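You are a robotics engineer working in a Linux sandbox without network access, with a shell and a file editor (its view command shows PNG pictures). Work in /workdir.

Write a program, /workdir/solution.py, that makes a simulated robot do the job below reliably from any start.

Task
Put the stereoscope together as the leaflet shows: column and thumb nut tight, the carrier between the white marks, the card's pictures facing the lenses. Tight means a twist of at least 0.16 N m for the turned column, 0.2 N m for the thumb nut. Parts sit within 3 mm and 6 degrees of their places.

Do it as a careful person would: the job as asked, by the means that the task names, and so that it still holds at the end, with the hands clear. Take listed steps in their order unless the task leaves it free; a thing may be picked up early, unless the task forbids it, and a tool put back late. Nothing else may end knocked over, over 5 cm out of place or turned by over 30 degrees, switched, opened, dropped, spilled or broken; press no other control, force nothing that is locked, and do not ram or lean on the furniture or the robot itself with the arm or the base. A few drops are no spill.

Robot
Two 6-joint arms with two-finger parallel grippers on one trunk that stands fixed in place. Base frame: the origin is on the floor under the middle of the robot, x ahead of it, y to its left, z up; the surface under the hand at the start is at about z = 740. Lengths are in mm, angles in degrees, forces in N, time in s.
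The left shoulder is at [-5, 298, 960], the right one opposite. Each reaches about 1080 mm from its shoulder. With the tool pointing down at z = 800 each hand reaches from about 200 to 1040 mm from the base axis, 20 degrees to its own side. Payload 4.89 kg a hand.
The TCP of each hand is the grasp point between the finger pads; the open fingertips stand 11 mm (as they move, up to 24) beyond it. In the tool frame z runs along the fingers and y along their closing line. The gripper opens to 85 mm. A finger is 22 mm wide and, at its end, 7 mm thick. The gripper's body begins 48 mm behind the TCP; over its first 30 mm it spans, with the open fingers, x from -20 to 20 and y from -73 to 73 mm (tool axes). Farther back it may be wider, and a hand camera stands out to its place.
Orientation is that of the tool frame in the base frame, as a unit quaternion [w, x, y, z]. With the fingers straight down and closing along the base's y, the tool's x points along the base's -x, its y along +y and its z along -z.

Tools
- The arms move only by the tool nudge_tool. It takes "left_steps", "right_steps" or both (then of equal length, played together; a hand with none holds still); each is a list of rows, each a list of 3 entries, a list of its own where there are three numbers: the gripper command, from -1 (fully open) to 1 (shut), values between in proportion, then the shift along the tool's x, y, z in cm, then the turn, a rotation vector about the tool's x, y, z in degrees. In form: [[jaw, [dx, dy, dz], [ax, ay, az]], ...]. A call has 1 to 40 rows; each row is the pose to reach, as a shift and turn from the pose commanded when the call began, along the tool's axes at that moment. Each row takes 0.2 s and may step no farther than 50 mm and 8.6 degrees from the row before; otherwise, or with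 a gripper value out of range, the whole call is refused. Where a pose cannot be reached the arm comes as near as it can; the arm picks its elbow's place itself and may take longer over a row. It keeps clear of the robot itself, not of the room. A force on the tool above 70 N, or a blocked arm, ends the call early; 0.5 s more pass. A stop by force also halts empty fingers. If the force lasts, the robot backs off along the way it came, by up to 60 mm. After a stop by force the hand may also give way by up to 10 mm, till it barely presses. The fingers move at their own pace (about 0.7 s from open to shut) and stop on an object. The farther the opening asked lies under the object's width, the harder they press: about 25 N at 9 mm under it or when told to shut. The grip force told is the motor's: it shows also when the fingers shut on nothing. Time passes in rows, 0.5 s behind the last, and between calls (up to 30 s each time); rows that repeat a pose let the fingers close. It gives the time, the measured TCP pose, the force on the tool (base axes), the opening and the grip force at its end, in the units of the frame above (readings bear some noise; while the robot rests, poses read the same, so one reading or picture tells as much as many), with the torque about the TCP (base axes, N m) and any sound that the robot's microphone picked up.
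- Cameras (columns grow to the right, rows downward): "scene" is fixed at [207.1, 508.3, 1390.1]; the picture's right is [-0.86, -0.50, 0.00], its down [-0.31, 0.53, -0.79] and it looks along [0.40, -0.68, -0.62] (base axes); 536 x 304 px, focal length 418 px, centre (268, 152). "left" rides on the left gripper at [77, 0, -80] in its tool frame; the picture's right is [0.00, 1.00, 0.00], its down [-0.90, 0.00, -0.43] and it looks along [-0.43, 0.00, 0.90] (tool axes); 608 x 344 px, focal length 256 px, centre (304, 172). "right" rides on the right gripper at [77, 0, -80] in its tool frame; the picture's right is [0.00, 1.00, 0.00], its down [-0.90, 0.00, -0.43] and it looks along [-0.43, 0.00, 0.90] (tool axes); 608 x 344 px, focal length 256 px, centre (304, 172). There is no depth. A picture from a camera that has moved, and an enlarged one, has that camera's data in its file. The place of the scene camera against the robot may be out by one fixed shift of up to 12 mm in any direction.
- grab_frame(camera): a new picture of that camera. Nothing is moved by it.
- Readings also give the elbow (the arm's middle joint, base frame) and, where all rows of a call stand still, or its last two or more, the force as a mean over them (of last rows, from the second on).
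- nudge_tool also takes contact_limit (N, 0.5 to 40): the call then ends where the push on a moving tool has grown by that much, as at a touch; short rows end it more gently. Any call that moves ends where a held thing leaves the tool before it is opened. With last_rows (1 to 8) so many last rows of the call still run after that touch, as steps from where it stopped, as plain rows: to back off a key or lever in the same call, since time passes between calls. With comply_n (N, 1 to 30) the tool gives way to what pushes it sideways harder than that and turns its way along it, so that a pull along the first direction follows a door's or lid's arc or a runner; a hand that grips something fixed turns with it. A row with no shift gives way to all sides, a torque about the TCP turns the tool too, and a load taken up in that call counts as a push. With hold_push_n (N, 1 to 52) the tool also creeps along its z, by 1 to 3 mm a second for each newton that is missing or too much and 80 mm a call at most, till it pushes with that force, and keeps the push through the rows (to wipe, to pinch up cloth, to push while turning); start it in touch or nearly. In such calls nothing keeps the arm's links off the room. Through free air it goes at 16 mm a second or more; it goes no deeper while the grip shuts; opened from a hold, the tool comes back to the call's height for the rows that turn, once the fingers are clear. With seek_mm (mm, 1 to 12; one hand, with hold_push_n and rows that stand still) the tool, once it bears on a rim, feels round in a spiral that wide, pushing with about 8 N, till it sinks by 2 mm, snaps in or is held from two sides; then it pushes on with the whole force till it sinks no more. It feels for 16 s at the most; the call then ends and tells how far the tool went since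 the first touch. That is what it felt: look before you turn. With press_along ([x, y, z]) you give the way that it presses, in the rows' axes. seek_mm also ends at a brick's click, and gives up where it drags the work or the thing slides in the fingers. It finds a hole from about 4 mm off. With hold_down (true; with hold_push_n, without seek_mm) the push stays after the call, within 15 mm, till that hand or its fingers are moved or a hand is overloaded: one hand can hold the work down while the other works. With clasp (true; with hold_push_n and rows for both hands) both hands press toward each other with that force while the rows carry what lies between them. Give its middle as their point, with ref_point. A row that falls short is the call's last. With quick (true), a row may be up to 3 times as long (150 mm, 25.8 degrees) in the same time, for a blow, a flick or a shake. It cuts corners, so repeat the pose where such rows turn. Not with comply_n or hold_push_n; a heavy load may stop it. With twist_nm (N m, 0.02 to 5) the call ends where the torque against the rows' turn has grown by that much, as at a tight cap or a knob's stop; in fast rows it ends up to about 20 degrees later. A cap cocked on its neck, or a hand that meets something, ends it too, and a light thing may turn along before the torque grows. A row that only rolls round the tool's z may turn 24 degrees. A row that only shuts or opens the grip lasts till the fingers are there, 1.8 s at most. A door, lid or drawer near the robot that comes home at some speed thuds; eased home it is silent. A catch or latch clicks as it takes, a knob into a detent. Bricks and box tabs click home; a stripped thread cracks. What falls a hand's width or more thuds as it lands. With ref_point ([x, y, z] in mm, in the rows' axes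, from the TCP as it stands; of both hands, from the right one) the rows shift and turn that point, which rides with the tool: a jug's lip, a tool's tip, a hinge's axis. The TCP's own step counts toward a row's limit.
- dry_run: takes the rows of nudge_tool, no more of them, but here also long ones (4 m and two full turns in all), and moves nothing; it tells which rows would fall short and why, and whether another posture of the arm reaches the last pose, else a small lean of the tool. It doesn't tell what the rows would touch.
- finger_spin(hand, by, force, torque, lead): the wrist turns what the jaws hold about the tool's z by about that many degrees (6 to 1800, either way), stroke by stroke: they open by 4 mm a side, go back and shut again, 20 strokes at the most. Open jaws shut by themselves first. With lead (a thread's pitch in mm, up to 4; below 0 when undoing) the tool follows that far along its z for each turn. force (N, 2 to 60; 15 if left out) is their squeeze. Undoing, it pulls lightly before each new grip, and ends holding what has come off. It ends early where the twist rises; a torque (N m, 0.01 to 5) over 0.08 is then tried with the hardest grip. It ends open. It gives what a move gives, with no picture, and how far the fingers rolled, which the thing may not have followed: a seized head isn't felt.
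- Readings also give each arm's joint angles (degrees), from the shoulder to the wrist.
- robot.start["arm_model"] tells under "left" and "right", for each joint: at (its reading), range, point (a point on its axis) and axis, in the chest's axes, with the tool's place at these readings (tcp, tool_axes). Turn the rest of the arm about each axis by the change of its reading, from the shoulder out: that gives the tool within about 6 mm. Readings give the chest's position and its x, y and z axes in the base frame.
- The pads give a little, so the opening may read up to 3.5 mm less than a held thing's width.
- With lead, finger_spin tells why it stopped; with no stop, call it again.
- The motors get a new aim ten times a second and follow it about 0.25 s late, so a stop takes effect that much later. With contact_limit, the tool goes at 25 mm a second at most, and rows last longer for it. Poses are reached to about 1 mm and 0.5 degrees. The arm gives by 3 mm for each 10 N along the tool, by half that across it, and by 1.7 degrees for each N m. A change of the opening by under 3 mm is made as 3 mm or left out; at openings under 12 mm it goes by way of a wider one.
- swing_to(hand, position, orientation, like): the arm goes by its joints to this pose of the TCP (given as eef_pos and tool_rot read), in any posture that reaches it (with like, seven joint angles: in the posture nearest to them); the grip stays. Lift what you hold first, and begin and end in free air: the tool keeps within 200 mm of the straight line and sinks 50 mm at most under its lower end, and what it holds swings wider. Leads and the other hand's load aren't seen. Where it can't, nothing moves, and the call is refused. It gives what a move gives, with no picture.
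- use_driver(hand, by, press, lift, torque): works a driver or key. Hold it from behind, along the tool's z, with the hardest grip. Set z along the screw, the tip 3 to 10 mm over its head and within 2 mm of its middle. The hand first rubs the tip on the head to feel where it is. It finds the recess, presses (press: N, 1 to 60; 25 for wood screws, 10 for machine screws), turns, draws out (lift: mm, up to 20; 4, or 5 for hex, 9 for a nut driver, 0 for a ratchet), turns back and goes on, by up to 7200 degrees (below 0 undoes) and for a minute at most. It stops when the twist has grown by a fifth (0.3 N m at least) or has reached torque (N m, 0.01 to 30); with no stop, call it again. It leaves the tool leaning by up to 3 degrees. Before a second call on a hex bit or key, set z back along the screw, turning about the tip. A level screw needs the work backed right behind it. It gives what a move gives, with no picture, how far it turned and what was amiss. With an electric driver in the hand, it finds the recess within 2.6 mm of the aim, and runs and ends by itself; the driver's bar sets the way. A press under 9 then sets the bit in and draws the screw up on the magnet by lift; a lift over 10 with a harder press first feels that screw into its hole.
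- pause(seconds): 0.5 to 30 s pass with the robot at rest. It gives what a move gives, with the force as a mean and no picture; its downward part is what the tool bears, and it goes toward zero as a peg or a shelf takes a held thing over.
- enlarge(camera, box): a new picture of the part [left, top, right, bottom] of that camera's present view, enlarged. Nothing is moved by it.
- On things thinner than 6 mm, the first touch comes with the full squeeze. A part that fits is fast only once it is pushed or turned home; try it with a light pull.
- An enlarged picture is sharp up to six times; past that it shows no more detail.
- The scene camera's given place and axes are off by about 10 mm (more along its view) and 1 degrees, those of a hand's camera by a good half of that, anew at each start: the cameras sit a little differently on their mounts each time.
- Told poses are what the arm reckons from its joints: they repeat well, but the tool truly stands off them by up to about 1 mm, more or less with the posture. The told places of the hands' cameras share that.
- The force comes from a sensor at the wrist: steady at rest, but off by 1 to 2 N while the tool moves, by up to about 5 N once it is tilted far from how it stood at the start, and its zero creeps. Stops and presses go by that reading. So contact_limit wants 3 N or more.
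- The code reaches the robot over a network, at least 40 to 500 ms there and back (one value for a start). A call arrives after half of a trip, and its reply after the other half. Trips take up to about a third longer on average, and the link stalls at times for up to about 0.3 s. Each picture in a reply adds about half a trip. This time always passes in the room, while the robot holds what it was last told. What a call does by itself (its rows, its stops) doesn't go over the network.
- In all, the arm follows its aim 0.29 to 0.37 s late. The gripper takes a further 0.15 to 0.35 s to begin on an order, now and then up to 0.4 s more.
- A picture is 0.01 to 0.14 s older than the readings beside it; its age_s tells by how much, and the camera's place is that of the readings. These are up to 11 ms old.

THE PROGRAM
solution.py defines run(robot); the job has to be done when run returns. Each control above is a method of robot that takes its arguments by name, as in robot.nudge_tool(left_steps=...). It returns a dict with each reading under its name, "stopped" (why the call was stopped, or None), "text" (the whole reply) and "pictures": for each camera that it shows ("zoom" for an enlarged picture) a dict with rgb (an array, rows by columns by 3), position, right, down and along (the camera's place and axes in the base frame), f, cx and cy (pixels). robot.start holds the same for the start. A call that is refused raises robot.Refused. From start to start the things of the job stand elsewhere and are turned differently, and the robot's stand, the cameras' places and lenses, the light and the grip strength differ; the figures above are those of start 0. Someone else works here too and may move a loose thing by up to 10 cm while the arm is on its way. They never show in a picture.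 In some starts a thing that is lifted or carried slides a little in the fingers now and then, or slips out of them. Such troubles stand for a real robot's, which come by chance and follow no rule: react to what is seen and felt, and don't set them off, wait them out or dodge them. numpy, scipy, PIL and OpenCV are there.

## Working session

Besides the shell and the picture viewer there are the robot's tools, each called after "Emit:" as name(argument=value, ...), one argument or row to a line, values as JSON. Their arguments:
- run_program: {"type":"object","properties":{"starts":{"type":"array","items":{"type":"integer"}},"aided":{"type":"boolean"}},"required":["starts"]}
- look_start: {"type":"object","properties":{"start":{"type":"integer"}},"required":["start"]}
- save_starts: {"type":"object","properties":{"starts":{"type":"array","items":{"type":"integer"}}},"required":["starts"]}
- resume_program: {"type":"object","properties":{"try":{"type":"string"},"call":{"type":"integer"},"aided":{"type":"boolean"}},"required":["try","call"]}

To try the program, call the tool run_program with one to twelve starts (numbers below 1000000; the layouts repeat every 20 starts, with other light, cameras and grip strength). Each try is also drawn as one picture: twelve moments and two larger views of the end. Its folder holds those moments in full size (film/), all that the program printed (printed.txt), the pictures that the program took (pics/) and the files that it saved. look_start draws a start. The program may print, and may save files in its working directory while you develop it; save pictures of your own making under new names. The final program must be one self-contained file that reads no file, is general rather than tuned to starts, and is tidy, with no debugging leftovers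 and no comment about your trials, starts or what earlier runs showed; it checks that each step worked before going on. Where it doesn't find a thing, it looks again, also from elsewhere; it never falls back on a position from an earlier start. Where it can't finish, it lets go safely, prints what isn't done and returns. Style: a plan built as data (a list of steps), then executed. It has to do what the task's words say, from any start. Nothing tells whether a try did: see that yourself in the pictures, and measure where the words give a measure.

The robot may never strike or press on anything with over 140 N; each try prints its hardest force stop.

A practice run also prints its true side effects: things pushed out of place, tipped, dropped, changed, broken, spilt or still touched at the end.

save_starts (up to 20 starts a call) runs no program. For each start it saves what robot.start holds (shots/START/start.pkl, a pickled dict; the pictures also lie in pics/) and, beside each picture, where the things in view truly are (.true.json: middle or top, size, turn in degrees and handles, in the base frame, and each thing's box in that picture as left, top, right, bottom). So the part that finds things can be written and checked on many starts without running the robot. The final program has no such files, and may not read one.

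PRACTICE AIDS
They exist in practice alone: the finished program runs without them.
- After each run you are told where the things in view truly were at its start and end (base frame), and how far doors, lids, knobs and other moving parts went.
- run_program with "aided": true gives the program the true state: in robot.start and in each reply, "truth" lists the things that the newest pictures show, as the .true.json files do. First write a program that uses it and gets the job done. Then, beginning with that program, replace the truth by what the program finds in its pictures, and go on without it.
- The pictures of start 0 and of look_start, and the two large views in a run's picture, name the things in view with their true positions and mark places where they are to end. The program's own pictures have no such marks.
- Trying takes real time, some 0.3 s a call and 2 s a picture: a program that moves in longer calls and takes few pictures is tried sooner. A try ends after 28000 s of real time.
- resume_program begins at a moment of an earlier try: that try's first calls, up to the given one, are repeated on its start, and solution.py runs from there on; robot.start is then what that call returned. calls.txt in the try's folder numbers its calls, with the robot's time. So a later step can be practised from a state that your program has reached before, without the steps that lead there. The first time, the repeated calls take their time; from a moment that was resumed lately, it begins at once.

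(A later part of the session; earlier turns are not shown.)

```bash
cd /workdir; cat dev/src/20_vision.py dev/src/25_hand.py
```

```text
# ----------------------------------------------------------------------------------------------------------------
# Pictures, and fitting shapes to their edges
# ----------------------------------------------------------------------------------------------------------------

CAMERA = frame((77, 0, -80), np.array([[0, 1, 0], [-0.9026, 0, -0.4306], [-0.4306, 0, 0.9026]]).T)
CAMERA[:3, :3] = Rotation.from_matrix(CAMERA[:3, :3]).as_matrix()
DEGREE = np.pi / 180


class Mount:
    """How a hand camera truly sits against its told place, and the hues that the table has in its pictures."""
    SPREAD = np.array([5.0, 4.0, 8.0, 0.6, 0.6, 0.6])

    def __init__(self):
        self.pose, self.table = np.eye(4), np.zeros(3)


class View:
    """A picture of a hand camera; screens are the bodies that may hide something in it.

    Emphasis tells how much the edges count that run down the picture, and those that run across it.
    """

    def __init__(self, picture, tcp, mount, screens=()):
        self.rgb, self.mount, self.screens = picture['rgb'], mount, list(screens)
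        self.emphasis = np.ones(2)
        axes = Rotation.from_matrix(np.c_[picture['right'], picture['down'], picture['along']]).as_matrix()
        self.tool = frame(tcp, axes @ CAMERA[:3, :3].T)
        self.told = self.tool @ CAMERA
        self.f, self.centre = picture['f'], np.array([picture['cx'], picture['cy']]) - 0.5
        self.size = np.array(self.rgb.shape[1::-1])
        red, green, blue = np.moveaxis(self.rgb.astype(np.float32), 2, 0)
        self.tones = np.dstack([(red + green + blue) / 3, red - green, green - blue])

    @property
    def pose(self):
        return self.told @ self.mount.pose

    def from_tool(self, emphasis=(1, 1)):
        """The same view in the tool's frame, for things that ride with the tool."""
        view, back = copy.copy(self), inv(self.tool)
        view.told, view.tool, view.emphasis = CAMERA, np.eye(4), np.array(emphasis)
        view.screens = [replace(body, pose=back @ body.pose) for body in self.screens]
        return view

    def without(self, body):
        view = copy.copy(self)
        view.screens = [screen for screen in self.screens if screen is not body]
        return view

    def pixels(self, points):
        local = apply(inv(self.pose), points)
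        return self.centre + self.f * local[..., :2] / np.maximum(local[..., 2:], 1e-3)

    def holds(self, pixels, margin=0):
        return ((pixels >= margin) & (pixels <= self.size - 1 - margin)).all(-1)

    def hidden(self, points, owner=None):
        return hidden(points, self.pose[:3, 3], [body for body in self.screens if body is not owner])

    def worth(self, known=()):
        """How much each pixel tells: nothing on a finger or on the outline of a known body, little if it looks far."""
        columns, rows = np.meshgrid(*[np.arange(n) for n in self.size])
        rays = unit(np.dstack([columns - self.centre[0], rows - self.centre[1], np.full(rows.shape, self.f)]))
        worth = (np.maximum(0, -rays @ self.pose[2, :3]) ** 3).astype(np.float32)
        for piece in self.screens[-1].shape.pieces:
            corners = np.clip(self.pixels(apply(self.screens[-1].pose, piece.points)), -5000, 5000)
            cv2.fillConvexPoly(worth, cv2.convexHull(corners.astype(np.int32)), 0)
        worth = cv2.erode(worth, np.ones((7, 7)), borderValue=0)
        for trace in (Trace(self, body, 1.0) for body in known):
            for pixel in np.rint(trace.pixels).astype(int).tolist() if trace.count else ():
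                cv2.circle(worth, pixel, round(max(2, 1.5 * trace.scale)), 0, -1)
        return worth


def sample(image, pixels):
    flat = pixels.reshape(len(pixels), -1, 2).astype(np.float32)
    values = cv2.remap(image, flat[..., 0], flat[..., 1], cv2.INTER_LINEAR, borderMode=cv2.BORDER_REPLICATE)
    return values.reshape(pixels.shape[:-1] + image.shape[2:])


class Trace:
    """The picture's edges across one body's outline in one view, and how the outline moves with the poses."""
    STEPS, PEAKS = 24, 4

    def __init__(self, view, body, reach):
        to_camera = inv(view.pose) @ body.pose
        at, along, index, contour = body.shape.outline(inv(to_camera)[:3, 3])
        local, tangent = apply(to_camera, at), along @ to_camera[:3, :3].T
        depth = np.maximum(local[:, 2:], 1e-3)
        pixels = view.centre + view.f * local[:, :2] / depth
        course = tangent[:, :2] - local[:, :2] / depth * tangent[:, 2:]
        keep = view.holds(pixels, 4) & (norm(course, axis=1) > 0.2)
        keep[keep] = ~view.hidden(apply(body.pose, at[keep]), body)
        self.count = int(keep.sum())
        if not self.count:
            return
        at, local, depth, course = at[keep], local[keep], depth[keep], course[keep]
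        self.index, self.contour, self.pixels = index[keep], contour[keep], pixels[keep]
        self.weight = np.minimum(norm(course, axis=1), 1) * np.where(self.contour, 1.0, 0.5)
        self.scale = view.f / float(np.median(depth))
        course = unit(course)
        self.normal = np.c_[-course[:, 1], course[:, 0]]
        self.weight *= self.normal ** 2 @ view.emphasis
        lever = np.c_[self.normal, -(self.normal * local[:, :2] / depth).sum(1)] * view.f / depth / self.scale
        self.by_mount = -np.c_[lever, np.cross(local, lever) * DEGREE]
        lever = lever @ to_camera[:3, :3]
        self.by_pose = np.c_[lever, np.cross(at, lever) * DEGREE]
        self._find_edges(view, course, reach)

    def _find_edges(self, view, course, reach):
        step = max(0.5, reach * self.scale / self.STEPS)
        steps = np.arange(-self.STEPS - 4, self.STEPS + 5) * step
        aside = np.array([-1, -0.5, 0, 0.5, 1]) * np.clip(0.7 * self.scale, 1.5, 5)
        tones = cv2.GaussianBlur(view.tones, (0, 0), step / 2) if step > 1 else view.tones
        grid = (self.pixels[:, None, None] + steps[:, None, None] * self.normal[:, None, None]
                + aside[:, None] * course[:, None, None])
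        profile = sample(tones, grid).mean(2)
        width = max(1.0, 1.0 / step)
        slope = ndimage.gaussian_filter1d(profile, width, axis=1, order=1) * width * 2.5
        level = ndimage.uniform_filter1d(profile[..., 0], 9, axis=1) + 25
        strength = np.sqrt((slope ** 2) @ np.array([1.0, 2.0, 2.0])) / level
        before, middle, after = strength[:, 3:-5], strength[:, 4:-4], strength[:, 5:-3]
        self.step = step / self.scale
        self.response = middle / (middle + 0.15)
        peaks = np.where((middle > before) & (middle >= after), middle, 0)
        best = np.argsort(-peaks, 1)[:, :self.PEAKS]
        before, middle, after, peaks = (np.take_along_axis(a, best, 1) for a in (before, middle, after, peaks))
        fine = np.clip(0.5 * (before - after) / np.minimum(before - 2 * middle + after, -1e-6), -0.5, 0.5)
        self.offsets = (best - self.STEPS + fine) * self.step
        self.strengths = peaks ** 2 / (peaks ** 2 + 0.12 ** 2)

    def match(self, moved, tolerance):
        """For an outline moved by so much: each point's distance from its edge, and how far to trust that."""
        misses = self.offsets - moved[:, None]
        likely = self.strengths * np.exp(-0.5 * (misses / tolerance) ** 2)
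        total = likely.sum(1)
        return (likely * misses).sum(1) / (total + 1e-9), self.weight * np.minimum(total, 1)


def outer(spread, axes):
    """The stiffness that holds a pose within a spread, which is given along and about other axes than its own."""
    change = np.zeros((6, 6))
    change[:3, :3] = change[3:, 3:] = axes[:3, :3]
    change[:3, 3:] = np.cross(axes[:3, 3], axes[:3, :3].T).T * DEGREE
    return change.T @ np.diag(1 / np.array(spread, float) ** 2) @ change


@dataclass
class Guess:
    """A body to be fitted to its views. It lies within spread of its present pose, along and about the given axes."""
    body: Body
    views: list
    spread: tuple
    axes: np.ndarray = None

    def __post_init__(self):
        self.pose = self.body.pose.copy()
        self.axes = frame(self.body.middle) if self.axes is None else self.axes
        self.stiffness = outer(self.spread, inv(self.axes) @ self.pose)

    def search(self, reach, swing, freedoms=(0, 1, 5)):
        """Moves the body to the best place on a grid of shifts and one turn, numbered as in spread."""
        traces = [t for t in (Trace(view, self.body, 1.6 * reach) for view in self.views) if t.count]
        shifts = np.linspace(-reach, reach, 21)
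        swings = np.linspace(-swing, swing, 11) if swing else [0]
        combinations = list(itertools.product(*[shifts] * (len(freedoms) - 1), swings))
        grid = np.zeros((len(combinations), 6))
        grid[:, freedoms] = combinations
        axes = inv(self.body.pose) @ self.axes
        turns = grid[:, 3:] @ axes[:3, :3].T
        moves = np.c_[grid[:, :3] @ axes[:3, :3].T + np.cross(axes[:3, 3], turns) * DEGREE, turns]
        scores = -1e-6 * (grid ** 2).sum(1)
        for t in traces:
            some = np.arange(0, t.count, 1 + t.count // 200)
            places = np.clip(np.rint(moves @ t.by_pose[some].T / t.step).astype(int) + t.STEPS, 0, 2 * t.STEPS)
            scores += t.response[some, places] @ t.weight[some] * t.count / len(some)
        self.body.pose = self.body.pose @ axes @ from_vector(grid[scores.argmax()]) @ inv(axes)


def fit(guesses, reaches=(3.0, 1.5, 1.0), mount=None):
    """Fits bodies, and a camera's mount if one is given, to the edges in their views.

    Returns for each body the share of its outline that lies on edges.
    """
    free = [g.body for g in guesses] + ([mount] if mount else [])
    priors = [g.pose for g in guesses] + ([np.eye(4)] if mount else [])
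    stiffness = block_diag(*[g.stiffness for g in guesses], *([np.diag(mount.SPREAD ** -2)] if mount else []))
    for reach in reaches:
        traces = [(k, Trace(view, g.body, reach)) for k, g in enumerate(guesses) for view in g.views]
        traces = [(k, t) for k, t in traces if t.count]
        strain = np.concatenate([to_vector(inv(prior) @ thing.pose) for prior, thing in zip(priors, free)])
        change = np.zeros(len(strain))
        for narrowing in (0.6, 0.45, 0.35, 0.25, 0.2, 0.2):
            matrix, pull = stiffness.copy(), -stiffness @ (strain + change)
            for k, t in traces:
                columns = np.r_[6 * k:6 * k + 6, 6 * len(guesses):len(strain)]
                slopes = np.c_[t.by_pose, t.by_mount] if mount else t.by_pose
                misses, trust = t.match(slopes @ change[columns], max(reach * narrowing, 0.7 / t.scale))
                weighed = slopes.T * trust / (0.6 ** 2 + (1.5 / t.scale) ** 2)
                matrix[np.ix_(columns, columns)] += weighed @ slopes
                pull[columns] += weighed @ misses
            change += np.linalg.solve(matrix, pull)
        for k, thing in enumerate(free):
            thing.pose = thing.pose @ from_vector(change[6 * k:6 * k + 6])
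    return [edge_share(g.body, g.views) for g in guesses]


def edge_share(body, views):
    """The share of a body's visible outline that lies on edges of the pictures."""
    traces = [t for t in (Trace(view, body, 1.0) for view in views) if t.count]
    found = sum(t.match(np.zeros(t.count), max(0.5, 1.0 / t.scale))[1].sum() for t in traces)
    return float(found / (sum(t.weight.sum() for t in traces) + 5))


def locate(body, views, spread, reach=6.0):
    """Fits a body that is expected within reach of its pose; returns the share of its outline that was found."""
    guess = Guess(body, views, spread)
    share, near = fit([guess], (2.0, 1.2, 0.8))[0], body.pose
    if reach > 3:
        looks_round = TURNS.get(body.kind, 1) > 2 and abs(body.pose[2, 2]) > 0.9
        guess.search(reach, 0 if looks_round else min(10.0, reach / body.shape.radius / DEGREE))
        farther = fit([guess], (2.0, 1.2, 0.8))[0] if max(gap(near, body.pose)) > 0.5 else 0.0
        if farther > share + 0.02:
            return farther
    body.pose = near
    return share


def hues(rgb):
    """Red over green, green over blue and brightness, as logarithms."""
    red, green, blue = np.moveaxis(np.log(np.asarray(rgb, float) + 8), -1, 0)
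    return np.stack([red - green, green - blue, (red + green + blue) / 3], -1)


def skin_hues(body, some, view):
    """Which of some points of a body's skin the view shows, and their hues against the table's."""
    normals = body.shape.skin_normals[some] @ body.pose[:3, :3].T
    points, eye = apply(body.pose, body.shape.skin[some]) + 0.3 * normals, view.pose[:3, 3]
    pixels = view.pixels(points)
    seen = view.holds(pixels) & ((unit(eye - points) * normals).sum(1) > 0.3)
    seen[seen] = ~(view.hidden(points[seen], body) | hidden(points[seen], eye, [body]))
    return seen, hues(sample(view.rgb, np.clip(pixels, 0, view.size))[seen]) - view.mount.table


def colour_share(body, views):
    """How well the views show a body's colours at its pose, from 0 to 1; each of its main materials counts alike."""
    some = np.random.default_rng(0).permutation(len(body.shape.skin))[:300]
    some = some[np.isin(body.shape.skin_materials[some], list(COLOURS))]
    materials = body.shape.skin_materials[some]
    means, spreads = np.array([COLOURS[material] for material in materials]).transpose(1, 0, 2)
    matches, counts = np.zeros(len(some)), np.zeros(len(some))
    for view in views:
        seen, found = skin_hues(body, some, view)
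        matches[seen] += np.exp(-0.25 * (((found - means[seen]) / spreads[seen]) ** 2).sum(1))
        counts += seen
    groups = [materials == m for m in set(materials) if counts[materials == m].sum() > 0.08 * counts.sum()]
    return float(np.mean([matches[group].sum() / counts[group].sum() for group in groups])) if groups else 0.0


def facing(card, views):
    """Which way the card's pictures face: above zero toward its -x, as they should, and zero if no face shows.

    The back is plain; the pictures have a light sky over a dark sea.
    """
    (x, y, z), votes = card.shape.skin.T, 0.0
    for view, side in itertools.product(views, SIDES):
        (low, sea), (high, sky) = (skin_hues(card, (x * side > 0.7) & (abs(y) < 75) & (abs(z - height) < 6), view)
                                   for height in (24, 47))
        shown = min(low.mean(), high.mean())
        if shown > 0.25:
            votes -= side * shown * np.clip((np.median(sky[:, 2]) - np.median(sea[:, 2])) / 0.38 - 1, -1, 1)
    return votes
# ----------------------------------------------------------------------------------------------------------------
# The gripper and the arm
# ----------------------------------------------------------------------------------------------------------------

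WIDEST = 85.0
DOWN = turn(y=180)
STICKING = np.array([0.6, 0.6, 0.6, 0.3, 0.3, 0.4])


def fingertip(opening):
    """How far the fingertips stand beyond the TCP."""
    return 11 + 0.955 * (np.sqrt(57.15 ** 2 - (opening / 2 - 5.1) ** 2) - 43.2)


def pad_shape(opening):
    half, tip = opening / 2 + 0.1, fingertip(opening)
    profile = [(10.85, tip - 37), (10.85, tip - 3), (9.95, tip - 0.9), (7.85, tip)]
    pads = [Piece([(a * x, side * y, z) for a in SIDES for y in (half, half + 6.8) for x, z in profile], 'pad')
            for side in SIDES]
    return Shape(pads, spacing=1.0)


@functools.cache
def finger_shape(opening):
    """The fingers and their links, as far as they block the camera's view."""
    half, tip = opening / 2, fingertip(opening)
    pieces = []
    for side in SIDES:
        pieces += [box(11.5, (side * (half - 0.3), side * (half + 8)), (tip - 38, tip + 0.7), 'pad'),
                   box(8.5, (side * (half + 7), side * (half + 15)), (tip - 38, tip - 4), 'pad'),
                   Piece([(a * x, side * y, z) for a in SIDES for x, y, z in (
                       (15, half, tip - 38), (15, half + 17, tip - 34), (15, half + 36, tip - 42),
                       (15, 76, -66), (20, half, tip - 44), (20, 5, -78))], 'pad')]
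    return Shape(pieces, spacing=50)


def row_of_balls(a, b, radius, count):
    return np.c_[np.linspace(a, b, count), np.full(count, radius)]


@functools.cache
def hand_balls(opening):
    """Balls (x, y, z, radius) in the tool frame that cover the gripper and its camera."""
    half, tip = opening / 2, fingertip(opening)
    knuckle = (half + 26, tip - 44)
    rows = [row_of_balls((x, half + y, tip - (1 if abs(x) < 9 else 2)), (x, half + y, tip - 36), 1, 11)
            for x in (-10, -7, -3.5, 0, 3.5, 7, 10) for y in (1, 6)]
    rows += [row_of_balls((x, half + 10, tip - 9), (x, half + 10, tip - 37), 4, 6) for x in (-3.5, 3.5)]
    rows += [row_of_balls((x, half + 8, tip - 43), (x, *knuckle), 7, 3) for x in (-8, 0, 8)]
    rows += [row_of_balls((x, *knuckle), (x, 60 + opening / 20, -64), 8, 5) for x in (-7, 7)]
    rows += [row_of_balls((x, half + 8, tip - 46), (x, 13, -75), 7, 5) for x in (-13, 0, 13)]
    rows += [[(0, 0, -63, 15), (0, 18, -63, 15), (0, 25, -85, 20), (0, 50, -78, 14), (-40, 12, -90, 20),
              (-40, 12, -110, 20), (90, 5, -92, 22), (62, 0, -110, 12), (0, 0, -135, 45), (0, 0, -175, 45)]]
    balls = np.vstack(rows)
    return np.vstack([balls, balls * (1, -1, 1, 1)])


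def placed(pose, balls):
    return np.c_[apply(pose, balls[:, :3]), balls[:, 3]]


class Trouble(Exception):
    """A step did not go as it should."""


@dataclass
class Load:
    """A part in a hand: where it came from, what the tool bore without it, its pose in the hand (grip),
    and how it last showed there in a picture (seen, share).
    """
    body: Body
    hold: Hold
    origin: np.ndarray
    free: float
    grip: np.ndarray
    seen: np.ndarray = None
    share: float = 0.0


class Link:
    """The robot and its newest readings."""

    def __init__(self, robot):
        self.robot, self.readings = robot, dict(robot.start)

    def call(self, control, **arguments):
        try:
            reply = getattr(self.robot, control)(**arguments)
        except self.robot.Refused as refusal:
            raise Trouble(f'{control} was refused: {refusal}') from refusal
        self.readings.update(reply)
        return reply


class Arm:
    """One arm with its gripper and its camera."""
    UPPER, FORE, SIDEWAYS, WRIST, TOOL = 425.0, 392.2, 134.0, 100.0, 242.0
    ROLL = 168.0

    def __init__(self, link, side):
        self.link, self.side, self.mount = link, side, Mount()
        self.mirror = np.array([1, -1 if side == 'left' else 1, 1])
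        self.base = np.add(link.readings['chest position'], link.readings['arm_model'][side]['point'][0])
        self.aim, self.commanded = WIDEST, self.pose
        self.load, self.pads = None, []
        view = self._view(link.readings['pictures'][side], [])
        self.mount.table, self.first_view = np.median(hues(view.rgb[view.worth() > 0.5]), 0), view

    @property
    def pose(self):
        w, x, y, z = self.link.readings[self.side + '_tool_rot']
        return frame(self.link.readings[self.side + '_eef_pos'], Rotation.from_quat([x, y, z, w]).as_matrix())

    @property
    def opening(self):
        return float(np.clip(self.link.readings[self.side + '_opening'], 0, WIDEST + 0.5))

    @property
    def twist(self):
        """The torque that works against a clockwise turn of a tool that points down."""
        return self.link.readings[self.side + '_ft_torque'][2]

    @property
    def cargo(self):
        """Points of what the hand holds, as balls in the tool frame."""
        return np.zeros((0, 4)) if self.load is None else self.load.body.balls(self.load.grip)

    @property
    def pinch(self):
        """In the tool frame: the middle of the pads, with z pointing the way that a held thing would slide."""
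        return shift(z=fingertip(self.opening) - 6) @ turn(y=heading(-self.pose[2, [2, 0]]))

    def weigh(self):
        """The downward force on the tool at rest."""
        return -self.link.call('pause', seconds=0.8)[self.side + '_mean force'][2]

    def holds(self):
        """Whether the fingers still stand apart as on their load."""
        return self.opening > max(0.9, self.load.hold.width - 8)

    def height_over(self, seat):
        if not self.holds():
            raise Trouble(f'the {self.load.body.kind} has slipped out of the fingers')
        return (self.pose @ self.load.grip)[2, 3] - seat[2, 3]

    def _wrist(self, position, z):
        """The wrist's middle, the normal of the arm's plane and the last link but one, as on a right arm."""
        z = z * self.mirror
        wrist = (position - self.base) * self.mirror - self.TOOL * z
        bearing = np.arctan2(wrist[1], wrist[0]) - np.arcsin(self.SIDEWAYS / max(norm(wrist[:2]), self.SIDEWAYS))
        inward = np.array([-np.sin(bearing), np.cos(bearing), 0])
        return wrist, inward, unit(np.cross(z, inward))

    def roll(self, pose):
        """The last joint's angle at a pose."""
        link = self._wrist(pose[:3, 3], pose[:3, 2])[2]
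        x, z = pose[:3, 0] * self.mirror, pose[:3, 2] * self.mirror
        return float(np.degrees(np.arctan2(np.cross(-link, x) @ z, -link @ x)))

    def rolled(self, position, z, roll):
        """The pose with that position, tool axis and angle of the last joint."""
        link = self._wrist(position, z)[2]
        x = -(link * np.cos(roll * DEGREE) + np.cross(z * self.mirror, link) * np.sin(roll * DEGREE)) * self.mirror
        return frame(position, np.c_[x, np.cross(z, x), z])

    def links(self, pose):
        """Balls that cover the arm at a pose, or None where the pose is beyond its joints."""
        wrist, inward, link = self._wrist(pose[:3, 3], pose[:3, 2])
        z, ahead = pose[:3, 2] * self.mirror, np.cross(inward, UP)
        joint = wrist - self.WRIST * link - (self.SIDEWAYS - 7) * inward
        along, span = joint @ ahead, np.hypot(joint @ ahead, joint[2])
        if not (240 < span < 806 and along > 130 and abs(z @ inward) < 0.94 and abs(self.roll(pose)) < self.ROLL):
            return None
        lean = np.arctan2(along, joint[2]) - np.arccos(
            (self.UPPER ** 2 + span ** 2 - self.FORE ** 2) / (2 * self.UPPER * span))
        elbow = self.UPPER * (np.sin(lean) * ahead + np.cos(lean) * UP) + 7 * inward
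        if not -55 < heading((link @ ahead, link[2])) + heading((joint[2] - elbow[2], along - elbow @ ahead)) < 200:
            return None
        balls = np.vstack([row_of_balls(138 * inward, elbow + 131 * inward, 60, 7),
                           row_of_balls(elbow, elbow + 65 * inward, 62, 2), row_of_balls(elbow, joint, 46, 8),
                           row_of_balls(joint - 8 * inward, joint + 127 * inward - 15 * link, 50, 4),
                           row_of_balls(wrist - 55 * link, wrist, 48, 2),
                           row_of_balls(wrist - 15 * z, wrist + 45 * z, 50, 2)])
        return np.c_[balls[:, :3] * self.mirror + self.base, balls[:, 3]]

    def bulk(self, pose):
        """Large balls round the arm and its hand, which the other arm keeps out of."""
        hand, links = placed(pose, np.array([(0, 0, -30, 80), (60, 0, -90, 60), (0, 0, -150, 50)])), self.links(pose)
        return hand if links is None else np.vstack([hand, links])

    def swing(self, a, b, step=44.0, swing=7.0):
        """Poses from a (left out) to b along a line, on which the last joint turns evenly."""
        rolls = self.roll(a), self.roll(b)
        rough = norm(b[:3, 3] - a[:3, 3]) / step, abs(rolls[1] - rolls[0]) / swing, gap(a, b)[1] / swing
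        for count in itertools.count(int(max(1, *np.ceil(rough)))):
            shares = np.arange(1, count + 1) / count
            poses = [self.rolled(a[:3, 3] + (b[:3, 3] - a[:3, 3]) * s, unit(a[:3, 2] + (b[:3, 2] - a[:3, 2]) * s),
                                 rolls[0] + (rolls[1] - rolls[0]) * s) for s in shares]
            if count > 150 or all(gap(p, q)[1] < swing + 1 for p, q in zip([a] + poses, poses)):
                return poses

    def play(self, poses, opening=None, **options):
        """Takes the tool through the poses, one to a row; returns the last reply."""
        self.aim = self.aim if opening is None else float(np.clip(opening, 0, WIDEST))
        poses = list(poses)
        while True:
            moves = [to_vector(inv(self.commanded) @ pose) for pose in poses[:40]]
            moves = list(itertools.takewhile(lambda v: norm(v[3:]) < 165, moves))
            reply = self.send(moves, **options)
            if not reply['stopped'] and 'hold_push_n' not in options:
                miss = to_vector(inv(poses[len(moves) - 1]) @ self.pose)
                self.commanded = self.pose @ inv(from_vector(np.clip(0.65 * miss, -STICKING, STICKING)))
            poses = poses[len(moves):]
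            if reply['stopped'] or not poses:
                return reply

    def send(self, moves, **options):
        """One call of rows, each a shift and a rotation vector from the commanded pose."""
        rows = [[1 - 2 * self.aim / WIDEST, (v[:3] / 10).tolist(), v[3:].tolist()] for v in np.array(moves, float)]
        reply = self.link.call('nudge_tool', **{self.side + '_steps': rows}, **options)
        sunk = 0 if reply['stopped'] else 0.45 * options.get('hold_push_n', 0)
        self.commanded = self.pose @ shift(z=sunk)
        return reply

    def move(self, poses, **options):
        """Plays the poses; it is an error if anything stops the tool on its way."""
        stopped = self.play(poses, **options)['stopped']
        if stopped:
            raise Trouble(f'the {self.side} arm was stopped ({stopped})')

    def settle(self, goal, point=np.eye(4)):
        """Corrects the pose until a point that rides with the tool is where the goal puts it."""
        for _ in range(2):
            distance, twist = gap(self.pose @ point, goal @ point)
            if distance < 0.5 and twist < 0.6:
                break
            self.move([shift(1.5, 1.5, 1.5) @ goal] * 2 + [goal] * 2)

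    def set_fingers(self, opening):
        self.aim, commanded = opening, self.commanded
        self.send([np.zeros(6)])
        self.commanded = commanded

    def picture(self, screens, points=None):
        """A new view, enlarged to the given points if there are any."""
        if points is None:
            picture = self.link.call('grab_frame', camera=self.side)['pictures'][self.side]
        else:
            picture = self.link.call('enlarge', camera=self.side, box=self._window(points))['pictures']['zoom']
        return self._view(picture, screens)

    def _view(self, picture, screens):
        view = View(picture, self.pose[:3, 3], self.mount, screens)
        view.screens.append(Body(finger_shape(round(self.opening)), view.tool))
        return view

    def _window(self, points):
        whole = self.link.robot.start['pictures'][self.side]
        size = np.array(whole['rgb'].shape[1::-1])
        local = apply(inv(self.pose @ CAMERA @ self.mount.pose), points)
        pixels = np.clip((whole['cx'], whole['cy']) + whole['f'] * local[:, :2] / np.maximum(local[:, 2:], 20), 0, size)
        half = size / 2 * np.clip(((np.ptp(pixels, axis=0) + 8) / size).max(), 1 / 6, 0.9)
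        middle = np.clip((pixels.min(0) + pixels.max(0)) / 2, half, size - half)
        return np.rint(np.r_[middle - half, middle + half]).astype(int).tolist()
```

```bash
cd /workdir; cat dev/src/30_search.py; cat dev/harness.py
```

```text
# ----------------------------------------------------------------------------------------------------------------
# Searching the table for a shape
# ----------------------------------------------------------------------------------------------------------------

STANDING = (5, 5, 0.6, 0.15, 0.15, 5)
LEANING = (5, 5, 0.8, 2, 2, 5)
MOUNTED = (5, 5, 1.0, 0.5, 0.5, 5)
FREE = (5, 5, 5, 4, 4, 5)


@functools.cache
def rests(kind):
    """The poses in which a part can rest on the floor of its frame, over the origin; the upright one is first."""
    shape = SHAPES[kind]
    planes, poses = ConvexHull(shape.corners).equations, []
    for down in [-UP] + [np.array(way, float) for way in FALLS.get(kind, ())]:
        heights = -(planes[:, :3] @ shape.middle + planes[:, 3])
        normal = planes[np.argmax(planes[:, :3] @ down / heights), :3] if down[2] >= 0 else down
        pose = frame(axes=Rotation.align_vectors([-UP], [normal])[0].as_matrix())
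        poses.append(shift(*-apply(pose, shape.middle)[:2], -apply(pose, shape.corners)[:, 2].min()) @ pose)
    return poses


@functools.cache
def postures(kind):
    """A part's rests, followed by the poses that it takes when it is propped up at one side or another."""
    corners, poses = SHAPES[kind].corners, list(rests(kind))
    for rest, way in itertools.product(rests(kind), np.array([X, Y, np.negative(X), np.negative(Y)])):
        step = min(17.0, 22 / np.ptp(apply(rest, corners) @ way) / DEGREE)
        for tilt in np.arange(step, min(36.0, 4.5 * step), step):
            pose = turn(*np.cross(way, UP) * tilt) @ rest
            poses.append(raised(pose, -apply(pose, corners)[:, 2].min()))
    return poses


@functools.cache
def floors(kind):
    """Where the floor lies in a part's frame, for each way in which it can rest."""
    return np.array([likeness @ inv(rest) for rest in rests(kind) for likeness in likenesses(kind)])


def floor_under(kind, pose):
    """The most level of the floors on which a part could rest at a pose."""
    return pose @ floors(kind)[np.argmax(floors(kind)[:, :3, 2] @ pose[2, :3])]


def is_askew(kind, pose):
    return angle(floor_under(kind, pose)[:3, 2], UP) > 6


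@functools.cache
def levels(kind):
    """The heights at which a part usually stands: on the table, in the holder and at its place."""
    return np.array([TABLE] + [TABLE + slot[2] for slot in SLOTS.get(kind, ())]
                    + [seat_height(name) for name in STEPS if name.split()[0] == kind])


def straightened(kind, pose):
    """A part's pose, made a resting one on a usual level as far as it differs only a little from that."""
    if is_askew(kind, pose):
        return pose
    floor = floor_under(kind, pose)
    height = max(floor[2, 3], TABLE)
    level = levels(kind)[np.argmin(abs(levels(kind) - height))]
    return levelled(floor, level if abs(level - height) < 3.2 else height) @ inv(floor) @ pose


def standing(body):
    """How far the pose of a loose thing may differ from the expected one."""
    if is_askew(body.kind, body.pose):
        return FREE
    return LEANING if body.kind in SLOTS or body.pose[2, 2] < 0.99 else STANDING


@functools.cache
def stencil(kind, posture):
    """Points on the level edges that a resting part shows from above, and the headings of the edges there."""
    pose, rows = postures(kind)[posture], []
    for eye in circle(190, 400, sides=8):
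        at, along, _, contour = SHAPES[kind].outline(apply(inv(pose), eye))
        at, along = apply(pose, at), along @ pose[:3, :3].T
        weight = np.where(contour, 1, 0.3) * (1 - along[:, 2] ** 2) ** 2 * (at[:, 2] < Scan.LAYER * (Scan.LAYERS - 1))
        rows.append(np.c_[at, np.arctan2(along[:, 1], along[:, 0]) / DEGREE, weight])
    rows = np.vstack(rows)
    rows = rows[np.lexsort((rows[:, 1], rows[:, 0], rows[:, 2].round()))]
    shares = np.cumsum(rows[:, 4]) / rows[:, 4].sum()
    return rows[np.searchsorted(shares, (np.arange(130) + 0.5) / 130), :4]


class Scan:
    """The level edges in the space over a stretch of the table, gathered from views; known bodies are left out."""
    CELL, LAYER, LAYERS, HEADINGS, RIM = 3.0, 4.0, 31, 8, 80

    def __init__(self, views, low=(270, -740), high=(1130, 330), floor=TABLE, known=()):
        self.low, self.floor = np.array(low, float), floor
        self.size = tuple(np.ceil((high - self.low) / self.CELL).astype(int).tolist())
        self.edges = np.zeros((self.LAYERS, self.size[1], self.size[0]), np.complex64)
        seen, self.maps = np.full(self.edges.shape, 0.15, np.float32), {}
        for view in views:
            image = np.dstack([cv2.GaussianBlur(view.tones, (0, 0), 0.9), view.worth(known)])
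            lens = np.array([[view.f, 0, view.centre[0]], [0, view.f, view.centre[1]], [0, 0, 1]])
            for layer in range(self.LAYERS):
                plane = inv(view.pose) @ shift(*self.low, floor + layer * self.LAYER)
                warp = lens @ (plane[:3, [0, 1, 3]] * (self.CELL, self.CELL, 1))
                flat = cv2.warpPerspective(image, warp, self.size, flags=cv2.INTER_LINEAR | cv2.WARP_INVERSE_MAP)
                dx, dy = (cv2.Sobel(flat, -1, *way, scale=0.25) for way in ((1, 0), (0, 1)))
                xx, yy, xy = (cv2.transform(a * b, np.float32([[1, 2, 2, 0]])) for a, b in ((dx, dx), (dy, dy), (dx, dy)))
                worth = cv2.erode(flat[..., 3].copy(), None)
                gain = worth / (xx + yy + (0.12 * (flat[..., 0] + 25)) ** 2)
                self.edges[layer].real += (yy - xx) * gain
                self.edges[layer].imag -= 2 * xy * gain
                seen[layer] += worth
        self.edges /= seen

    def along(self, layer, way):
        """How clearly an edge runs along one of the headings in each cell of a layer, with a rim of empty cells."""
        if (layer, way) not in self.maps:
            response = (self.edges[layer] * np.exp(-2j * np.pi * way / self.HEADINGS)).real
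            self.maps[layer, way] = np.pad(np.rint(100 * response).astype(np.int8), self.RIM)
        return self.maps[layer, way]

    def wall(self):
        """The y of the wall on the right, from the long edge at its foot; None if there is no such edge."""
        xs, ys = (self.low[i] + self.CELL * np.arange(self.size[i]) for i in (0, 1))
        clearness = self.edges[0].real[:, (xs > 380) & (xs < 900)].mean(1) * (ys < -480)
        return ys[clearness.argmax()] if clearness.max() > 0.2 else None

    def places(self, kind, posture=0):
        """A resting part where it matches the edges, as (score, body), the best first."""
        points, rest = stencil(kind, posture), postures(kind)[posture]
        span = 60 if kind == 'leaflet' else 360 / (TURNS.get(kind, 1) if abs(rest[2, 2]) > 0.999 else 1)
        count = 1 if span < 45 else int(np.ceil(span * DEGREE * min(140, SHAPES[kind].radius) / 5))
        best, yaws = np.full(self.size[::-1], -1, np.int16), np.zeros(self.size[::-1])
        for yaw in (np.arange(count) / count - 0.5) * span:
            cells = np.rint(apply(turn(z=yaw), points[:, :3]) / (self.CELL, self.CELL, self.LAYER)).astype(int)
            ways = np.rint((points[:, 3] + yaw) * self.HEADINGS / 180).astype(int) % self.HEADINGS
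            score = np.zeros_like(best)
            for (x, y, layer), way in zip((cells + (self.RIM, self.RIM, 0)).tolist(), ways.tolist()):
                score += self.along(layer, way)[y:y + self.size[1], x:x + self.size[0]]
            yaws[score > best] = yaw
            np.maximum(best, score, out=best)
        rows, columns = np.nonzero((best == ndimage.maximum_filter(best, 9)) & (best > 0))
        for i in np.argsort(-best[rows, columns])[:300]:
            cell = rows[i], columns[i]
            place = shift(*(self.low + self.CELL * np.array(cell[::-1])), self.floor) @ turn(z=yaws[cell])
            yield best[cell] / (100 * len(points)), Body(SHAPES[kind], place @ rest, kind)


def reversed_pose(body):
    """The body's pose if it were the other way round in the same place."""
    over = turn(x=180) if body.kind in ('nut', 'lens') else turn(z=180)
    return body.pose @ shift(*body.shape.middle) @ over @ shift(*-body.shape.middle)


def overlap(a, b):
    """Whether two bodies take up the same space, rather than just touch."""
    if norm(a.middle - b.middle) > a.shape.radius + b.shape.radius:
        return False
    return norm(a.middle - b.middle) < 8 or any(
        np.mean(x.shape.distance(apply(inv(x.pose) @ y.pose, y.shape.sparse)) < -0.5) > 0.08 for x, y in ((a, b), (b, a)))


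@dataclass
class Find:
    """A body as fitted to views, and how well its edges and its colours agree with them."""
    body: Body
    edges: float = 0.0
    colours: float = 0.0

    @property
    def rating(self):
        return self.edges + self.colours

    @property
    def rank(self):
        """Of two finds that agree about as well, one that stands upright is the more likely."""
        return self.likely, self.edges + 0.35 * self.colours + 0.06 * (self.likely and self.body.pose[2, 2] > 0.995)

    @property
    def likely(self):
        return (self.edges > 0.42 and self.colours > 0.3) or (self.edges > 0.68 and self.colours > 0.1)

    @property
    def sure(self):
        return self.edges > 0.54 and self.colours > 0.42


def examine(body, views, spread, reach=5.0, bias=0.1):
    """Fits a copy of the body to the views; if its two ends differ, it is turned round where that wins by the bias."""
    views, finds = [view.without(body) for view in views], []
    mistakable = body.kind in ('rail', 'hood', 'nut') or (body.kind == 'lens' and body.pose[2, 2] < 0.5)
    for pose in [body.pose] + ([reversed_pose(body)] if mistakable else []):
        trial = replace(body, pose=pose)
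        finds.append(Find(trial, locate(trial, views, spread, reach), colour_share(trial, views)))
    find = finds[-1] if finds[-1].rating > finds[0].rating + bias else finds[0]
    if body.kind == 'card' and facing(find.body, views) < -3 * bias:
        find.body.pose = reversed_pose(find.body)
    return find


def candidates(streams, views, allowed, count=3):
    """The most promising of the bodies that scans suggest."""
    places = heapq.merge(*streams, key=lambda place: -place[0])
    places = list(itertools.islice((place for place in places if allowed(place[1])), 7 * count))
    places = [place for place in places if place[0] > places[0][0] - 0.15]
    yield from (body for _, body in sorted(places, key=lambda p: -p[0] - 0.4 * colour_share(p[1], views))[:count])


def best_find(bodies, views, allowed, bias=0.0, eager=True):
    """Examines bodies one by one. If eager it stops at the first that is sure; else it works on the best ones."""
    finds = []
    for body in filter(allowed, bodies):
        find = examine(body, views, standing(body), 15 if body.kind == 'leaflet' else 5, bias)
        finds += [find] if allowed(find.body) else []
        if eager and finds and finds[-1].sure:
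            break
    for find in [] if eager else sorted(finds, key=lambda f: -f.rating)[:3]:
        while not any(other.sure for other in finds):
            tilts = [replace(find.body, pose=find.body.pose @ shift(*find.body.shape.middle) @ turn(*way)
                             @ shift(*-find.body.shape.middle)) for way in np.vstack([np.zeros(3), circle(4, 0, sides=4)])]
            better = max((examine(body, views, FREE, 5, 0.1) for body in tilts), key=lambda f: f.rating)
            if better.rating < find.rating + 0.02 or not allowed(better.body):
                break
            finds.append(find := better)
    return max(finds, key=lambda f: f.rank, default=Find(None))


# ---- development harness ----
import pickle, time, os
from PIL import Image
np.set_printoptions(precision=2,suppress=True,linewidth=170)
_print=print; LOGF=open('log.txt','w')
def log(*a): _print(*a,file=LOGF,flush=True)
def print(*a): _print(*a); log('####',*a)
def overlay(view,bodies,label=''):
    im=(255*(view.rgb/255.)**0.7).astype(np.uint8)
    for b in bodies:
        t=Trace(view,b,1.0)
        if not t.count: continue
        m,tr=t.match(np.zeros(t.count),max(.5,1/t.scale))
        for p,w in zip(t.pixels,tr/t.weight):
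            cv2.circle(im,tuple(int(round(v*16)) for v in p),12,(0,255,0) if w>.4 else (255,0,255),-1,cv2.LINE_AA,4)
    im=im[::-1,::-1].copy(); cv2.putText(im,label,(3,14),0,0.5,(255,255,0),1)
    return im
COUNT=[0,0]; QUIET=[0]
def _save(view,body,share):
    COUNT[0]+=1; Image.fromarray(overlay(view,[body],f'{COUNT[0]} c{COUNT[1]} {body.kind} {share:.2f}')).save(f'fit{COUNT[0]:03d}.jpg',quality=88); return f'#{COUNT[0]}'
TRUTH=[[]]
TNAME={'foot':'iron foot','rail':'slide rail','hood':'eye hood','board':'lens board','lens':'framed lens','fin':'dividing fin','carrier':'card carrier','card':'stereo card','column':'turned column','nut':'thumb nut','holder':'slotted holder','leaflet':'leaflet'}
def _true(b):
    ts=[t for t in TRUTH[0] if t['name']==TNAME[b.kind]]
    return min(ts,key=lambda t:norm(b.middle-t['centre'])) if ts else None
def _at(b):
    t=_true(b); return f'at={b.pose[:3,3].round(1)} yaw={heading(b.pose[:3,0]):.1f} tilt={angle(b.pose[:3,2],UP):.1f}'+(f" ERR={(b.middle-t['centre']).round(1)} T{t['yaw']:.0f}/{t['tilt']}" if t else '')
def _inhand(arm):
    b=replace(arm.load.body,pose=arm.pose@arm.load.grip); t=_true(b)
    return f" TRUE-in-tool={apply(inv(arm.pose),t['centre']).round(1)} est={apply(arm.load.grip,b.shape.middle).round(1)} T{t['yaw']:.0f}/{t['tilt']} est{heading(b.pose[:3,0]):.0f}/{angle(b.pose[:3,2],UP):.0f}" if t else ''
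_confirm=confirm
def confirm(body,views,spread,reach=6.0):
    old=body.pose
    try: _confirm(body,views,spread,reach)
    finally:
        a,b=edge_share(body,views),edge_share(body,views[-1:]); log(f'  confirm{_save(views[-1],body,b)} {body.kind} n={len(views)} {a:.2f} last={b:.2f} d={to_vector(inv(old)@body.pose).round(1)} {_at(body)}')
_examine=examine
def examine(body,views,*a,**k):
    f=_examine(body,views,*a,**k)
    log(f'  examine{_save(views[-1].without(body),f.body,f.edges) if len(views)<6 else ""} {body.kind} n={len(views)} e={f.edges:.2f} c={f.colours:.2f}{f" facing={facing(f.body,[v.without(body) for v in views]):.2f}" if body.kind=="card" else ""} d={to_vector(inv(body.pose)@f.body.pose).round(1)} {_at(f.body)}'); return f
_cg=Bench.check_grip
def _check_grip(self,arm,near):
    old=arm.load.seen
    try: return _cg(self,arm,near)
    finally:
        v=LAST[0].from_tool(); v.screens=v.screens[-1:]; b=replace(arm.load.body,pose=arm.load.seen); sh=edge_share(b,[v])
        log(f'  grip{_save(v,b,sh)} {b.kind} share={sh:.2f}/{arm.load.share:.2f} change={to_vector(inv(old)@arm.load.seen).round(1)} seen-grip={to_vector(inv(arm.load.grip)@arm.load.seen).round(1)}'+_inhand(arm))
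Bench.check_grip=_check_grip
def _wrap(cls,name,show):
    f=getattr(cls,name); static=isinstance(cls.__dict__[name],staticmethod)
    def g(*a,**k):
        t=time.process_time(); r=f(*a,**k); log(f'  {name}:',show(r,*a),f'cpu={time.process_time()-t:.1f}' if time.process_time()-t>2 else ''); return r
    setattr(cls,name,staticmethod(g) if static else g)
_wrap(Bench,'lower',lambda r,arm,seat,d:f'{r:.1f} {to_vector(inv(seat)@arm.pose@arm.load.grip).round(1)}')
_wrap(Bench,'feel',lambda r,s,arm,seat,*a:f'{r} {to_vector(inv(seat)@arm.pose@arm.load.grip).round(1)}')
_wrap(Bench,'take',lambda r,s,p,g,*a:f'{g.arm.side} {g.hold.point} reach {g.hold.reach} lean {angle(g.tool[:3,2],-UP):.0f} cost {g.cost:.2f} opening {g.arm.opening} share {g.arm.load.share:.2f}'+_inhand(g.arm))
_wrap(Bench,'calibrate',lambda r,s,a:f'{a.side} {to_vector(a.mount.pose)} {[round(edge_share(g.body,g.views),2) for g in a.pads]}')
_wrap(Job,'survey',lambda r,s:f'wall {s.room.wall} mount {to_vector(s.right.mount.pose)}')
_wrap(Job,'find_fallen',lambda r,s,p,*a:f'{p.kind} e={r.edges:.2f} c={r.colours:.2f} '+(_at(r.body) if r.body else ''))
_wrap(Job,'choose_bearing',lambda r,s:r)
_wrap(Job,'follow_rail',lambda r,s,v:_at(s.bodies['rail']))
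_wrap(Job,'fits',lambda r,s,st,*a:f'{st.part} {r} {to_vector(inv(s.own_seat(st))@s.bodies[st.part].pose).round(1)}')
_wrap(Room,'drag',lambda r,s,p:f'{r[0].side} at {r[1][:3,3].round()} z {r[1][:3,2]} way {r[2]}')
_wrap(Job,'stages',lambda r,*a:f'{len(r)} {[(round(heading(p[:3,1])),round(angle(p[:3,2],UP))) for p in r]}')
_wrap(Arm,'weigh',lambda r,*a:r)
_wrap(Room,'rolls',lambda r,*a:r)
_call=Link.call
def _logged(self,control,**k):
    r=_call(self,control,**k); COUNT[1]+=1; TRUTH[0]=r.get('truth') or TRUTH[0]
    if control not in('enlarge','grab_frame'):
        side='left' if 'left_steps' in k or k.get('hand')=='left' else 'right'
        opt={a:b for a,b in k.items() if not a.endswith('_steps') and a not in('ref_point','press_along')}
        extra=[l for l in r['text'].split('\n') if any(w in l.lower() for w in('sound','thud','click','crack','heard'))]
        log(f"    call{COUNT[1]} t={r['time_s']} {side[0]} {'' if control=='nudge_tool' else control} {opt} pos={r[side+'_eef_pos']} F={r[side+'_wrist_force']} T={r[side+'_ft_torque'][2]} o={r[side+'_opening']} {(r['stopped'] or '')[:90]} {extra or ''}")
    return r
Link.call=_logged
_picture=Arm.picture
def _lpic(self,*a,**k):
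    v=LAST[0]=_picture(self,*a,**k); TCPS[COUNT[1]]=(self.side,v.tool,self.opening,v.mount.pose,v.mount.table); pickle.dump(TCPS,open('tcps.pkl','wb')); return v
LAST=[None]; TCPS={}; Arm.picture=_lpic
def snapshot(b,label):
    st=dict(start=dict(arm_model=b.link.robot.start['arm_model']),bodies={k:(v.kind,v.pose) for k,v in b.bodies.items()},wall=b.room.wall,back=b.room.back,fences=[f.pose for f in b.room.fences],count=list(COUNT),done=[s.part for s in b.done],bearing=b.bearing,
        arms={a.side:dict(mount=a.mount.pose,table=a.mount.table,aim=a.aim,pads=bool(a.pads),load=a.load and dict(name=[k for k,v in b.bodies.items() if v is a.load.body][0],hold=HOLDS[a.load.body.kind].index(a.load.hold),rest=(a.load.origin,a.load.free,a.load.grip,a.load.seen,a.load.share))) for a in b.room.arms})
    pickle.dump(st,open(f'state_{COUNT[1]:03d}_{label.replace(" ","")}.pkl','wb'))
_perform=Job.perform
def _lperform(self,step):
    log('=====',step.part,'t',self.link.readings['time_s'],'call',COUNT[1]); snapshot(self,step.part)
    try: return _perform(self,step)
    except Trouble: snapshot(self,'trouble'); raise
Job.perform=_lperform
_inspect=Job.inspect
def _linspect(self):
    log('===== inspect t',self.link.readings['time_s'],'call',COUNT[1]); snapshot(self,'inspect'); _inspect(self)
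Job.inspect=_linspect
def restore(robot,blob):
    st=pickle.loads(blob); pic=dict(rgb=np.full((344,608,3),100,np.uint8),right=[0,1,0],down=[.9026,0,.4306],along=[.4306,0,-.9026],f=255.5,cx=304,cy=172)
    robot.start=dict(st['start'],**{k:v for k,v in robot.start.items() if k!='pictures'},pictures=dict(left=pic,right=pic))
    b=Job(robot); COUNT[:]=st['count']; b.room.wall,b.room.back,b.room.fences=st['wall'],st['back'],[Body(NEIGHBOURS,p) for p in st['fences']]
    b.bodies.update({k:Body(SHAPES[kind],pose,kind) for k,(kind,pose) in st['bodies'].items()}); b.done=[STEPS[k] for k in st['done']]; b.bearing=st['bearing']; b.surveyed=True
    for a in b.room.arms:
        s=st['arms'][a.side]; a.mount.pose,a.mount.table,a.aim=s['mount'],s['table'],s['aim']
        if s['pads']: a.pads=[Guess(Body(SHAPES['nut'],np.eye(4)),[],FREE)]
        if s['load']: p=b.bodies[s['load']['name']]; a.load=Load(p,HOLDS[p.kind][s['load']['hold']],*s['load']['rest'])
    return b
```

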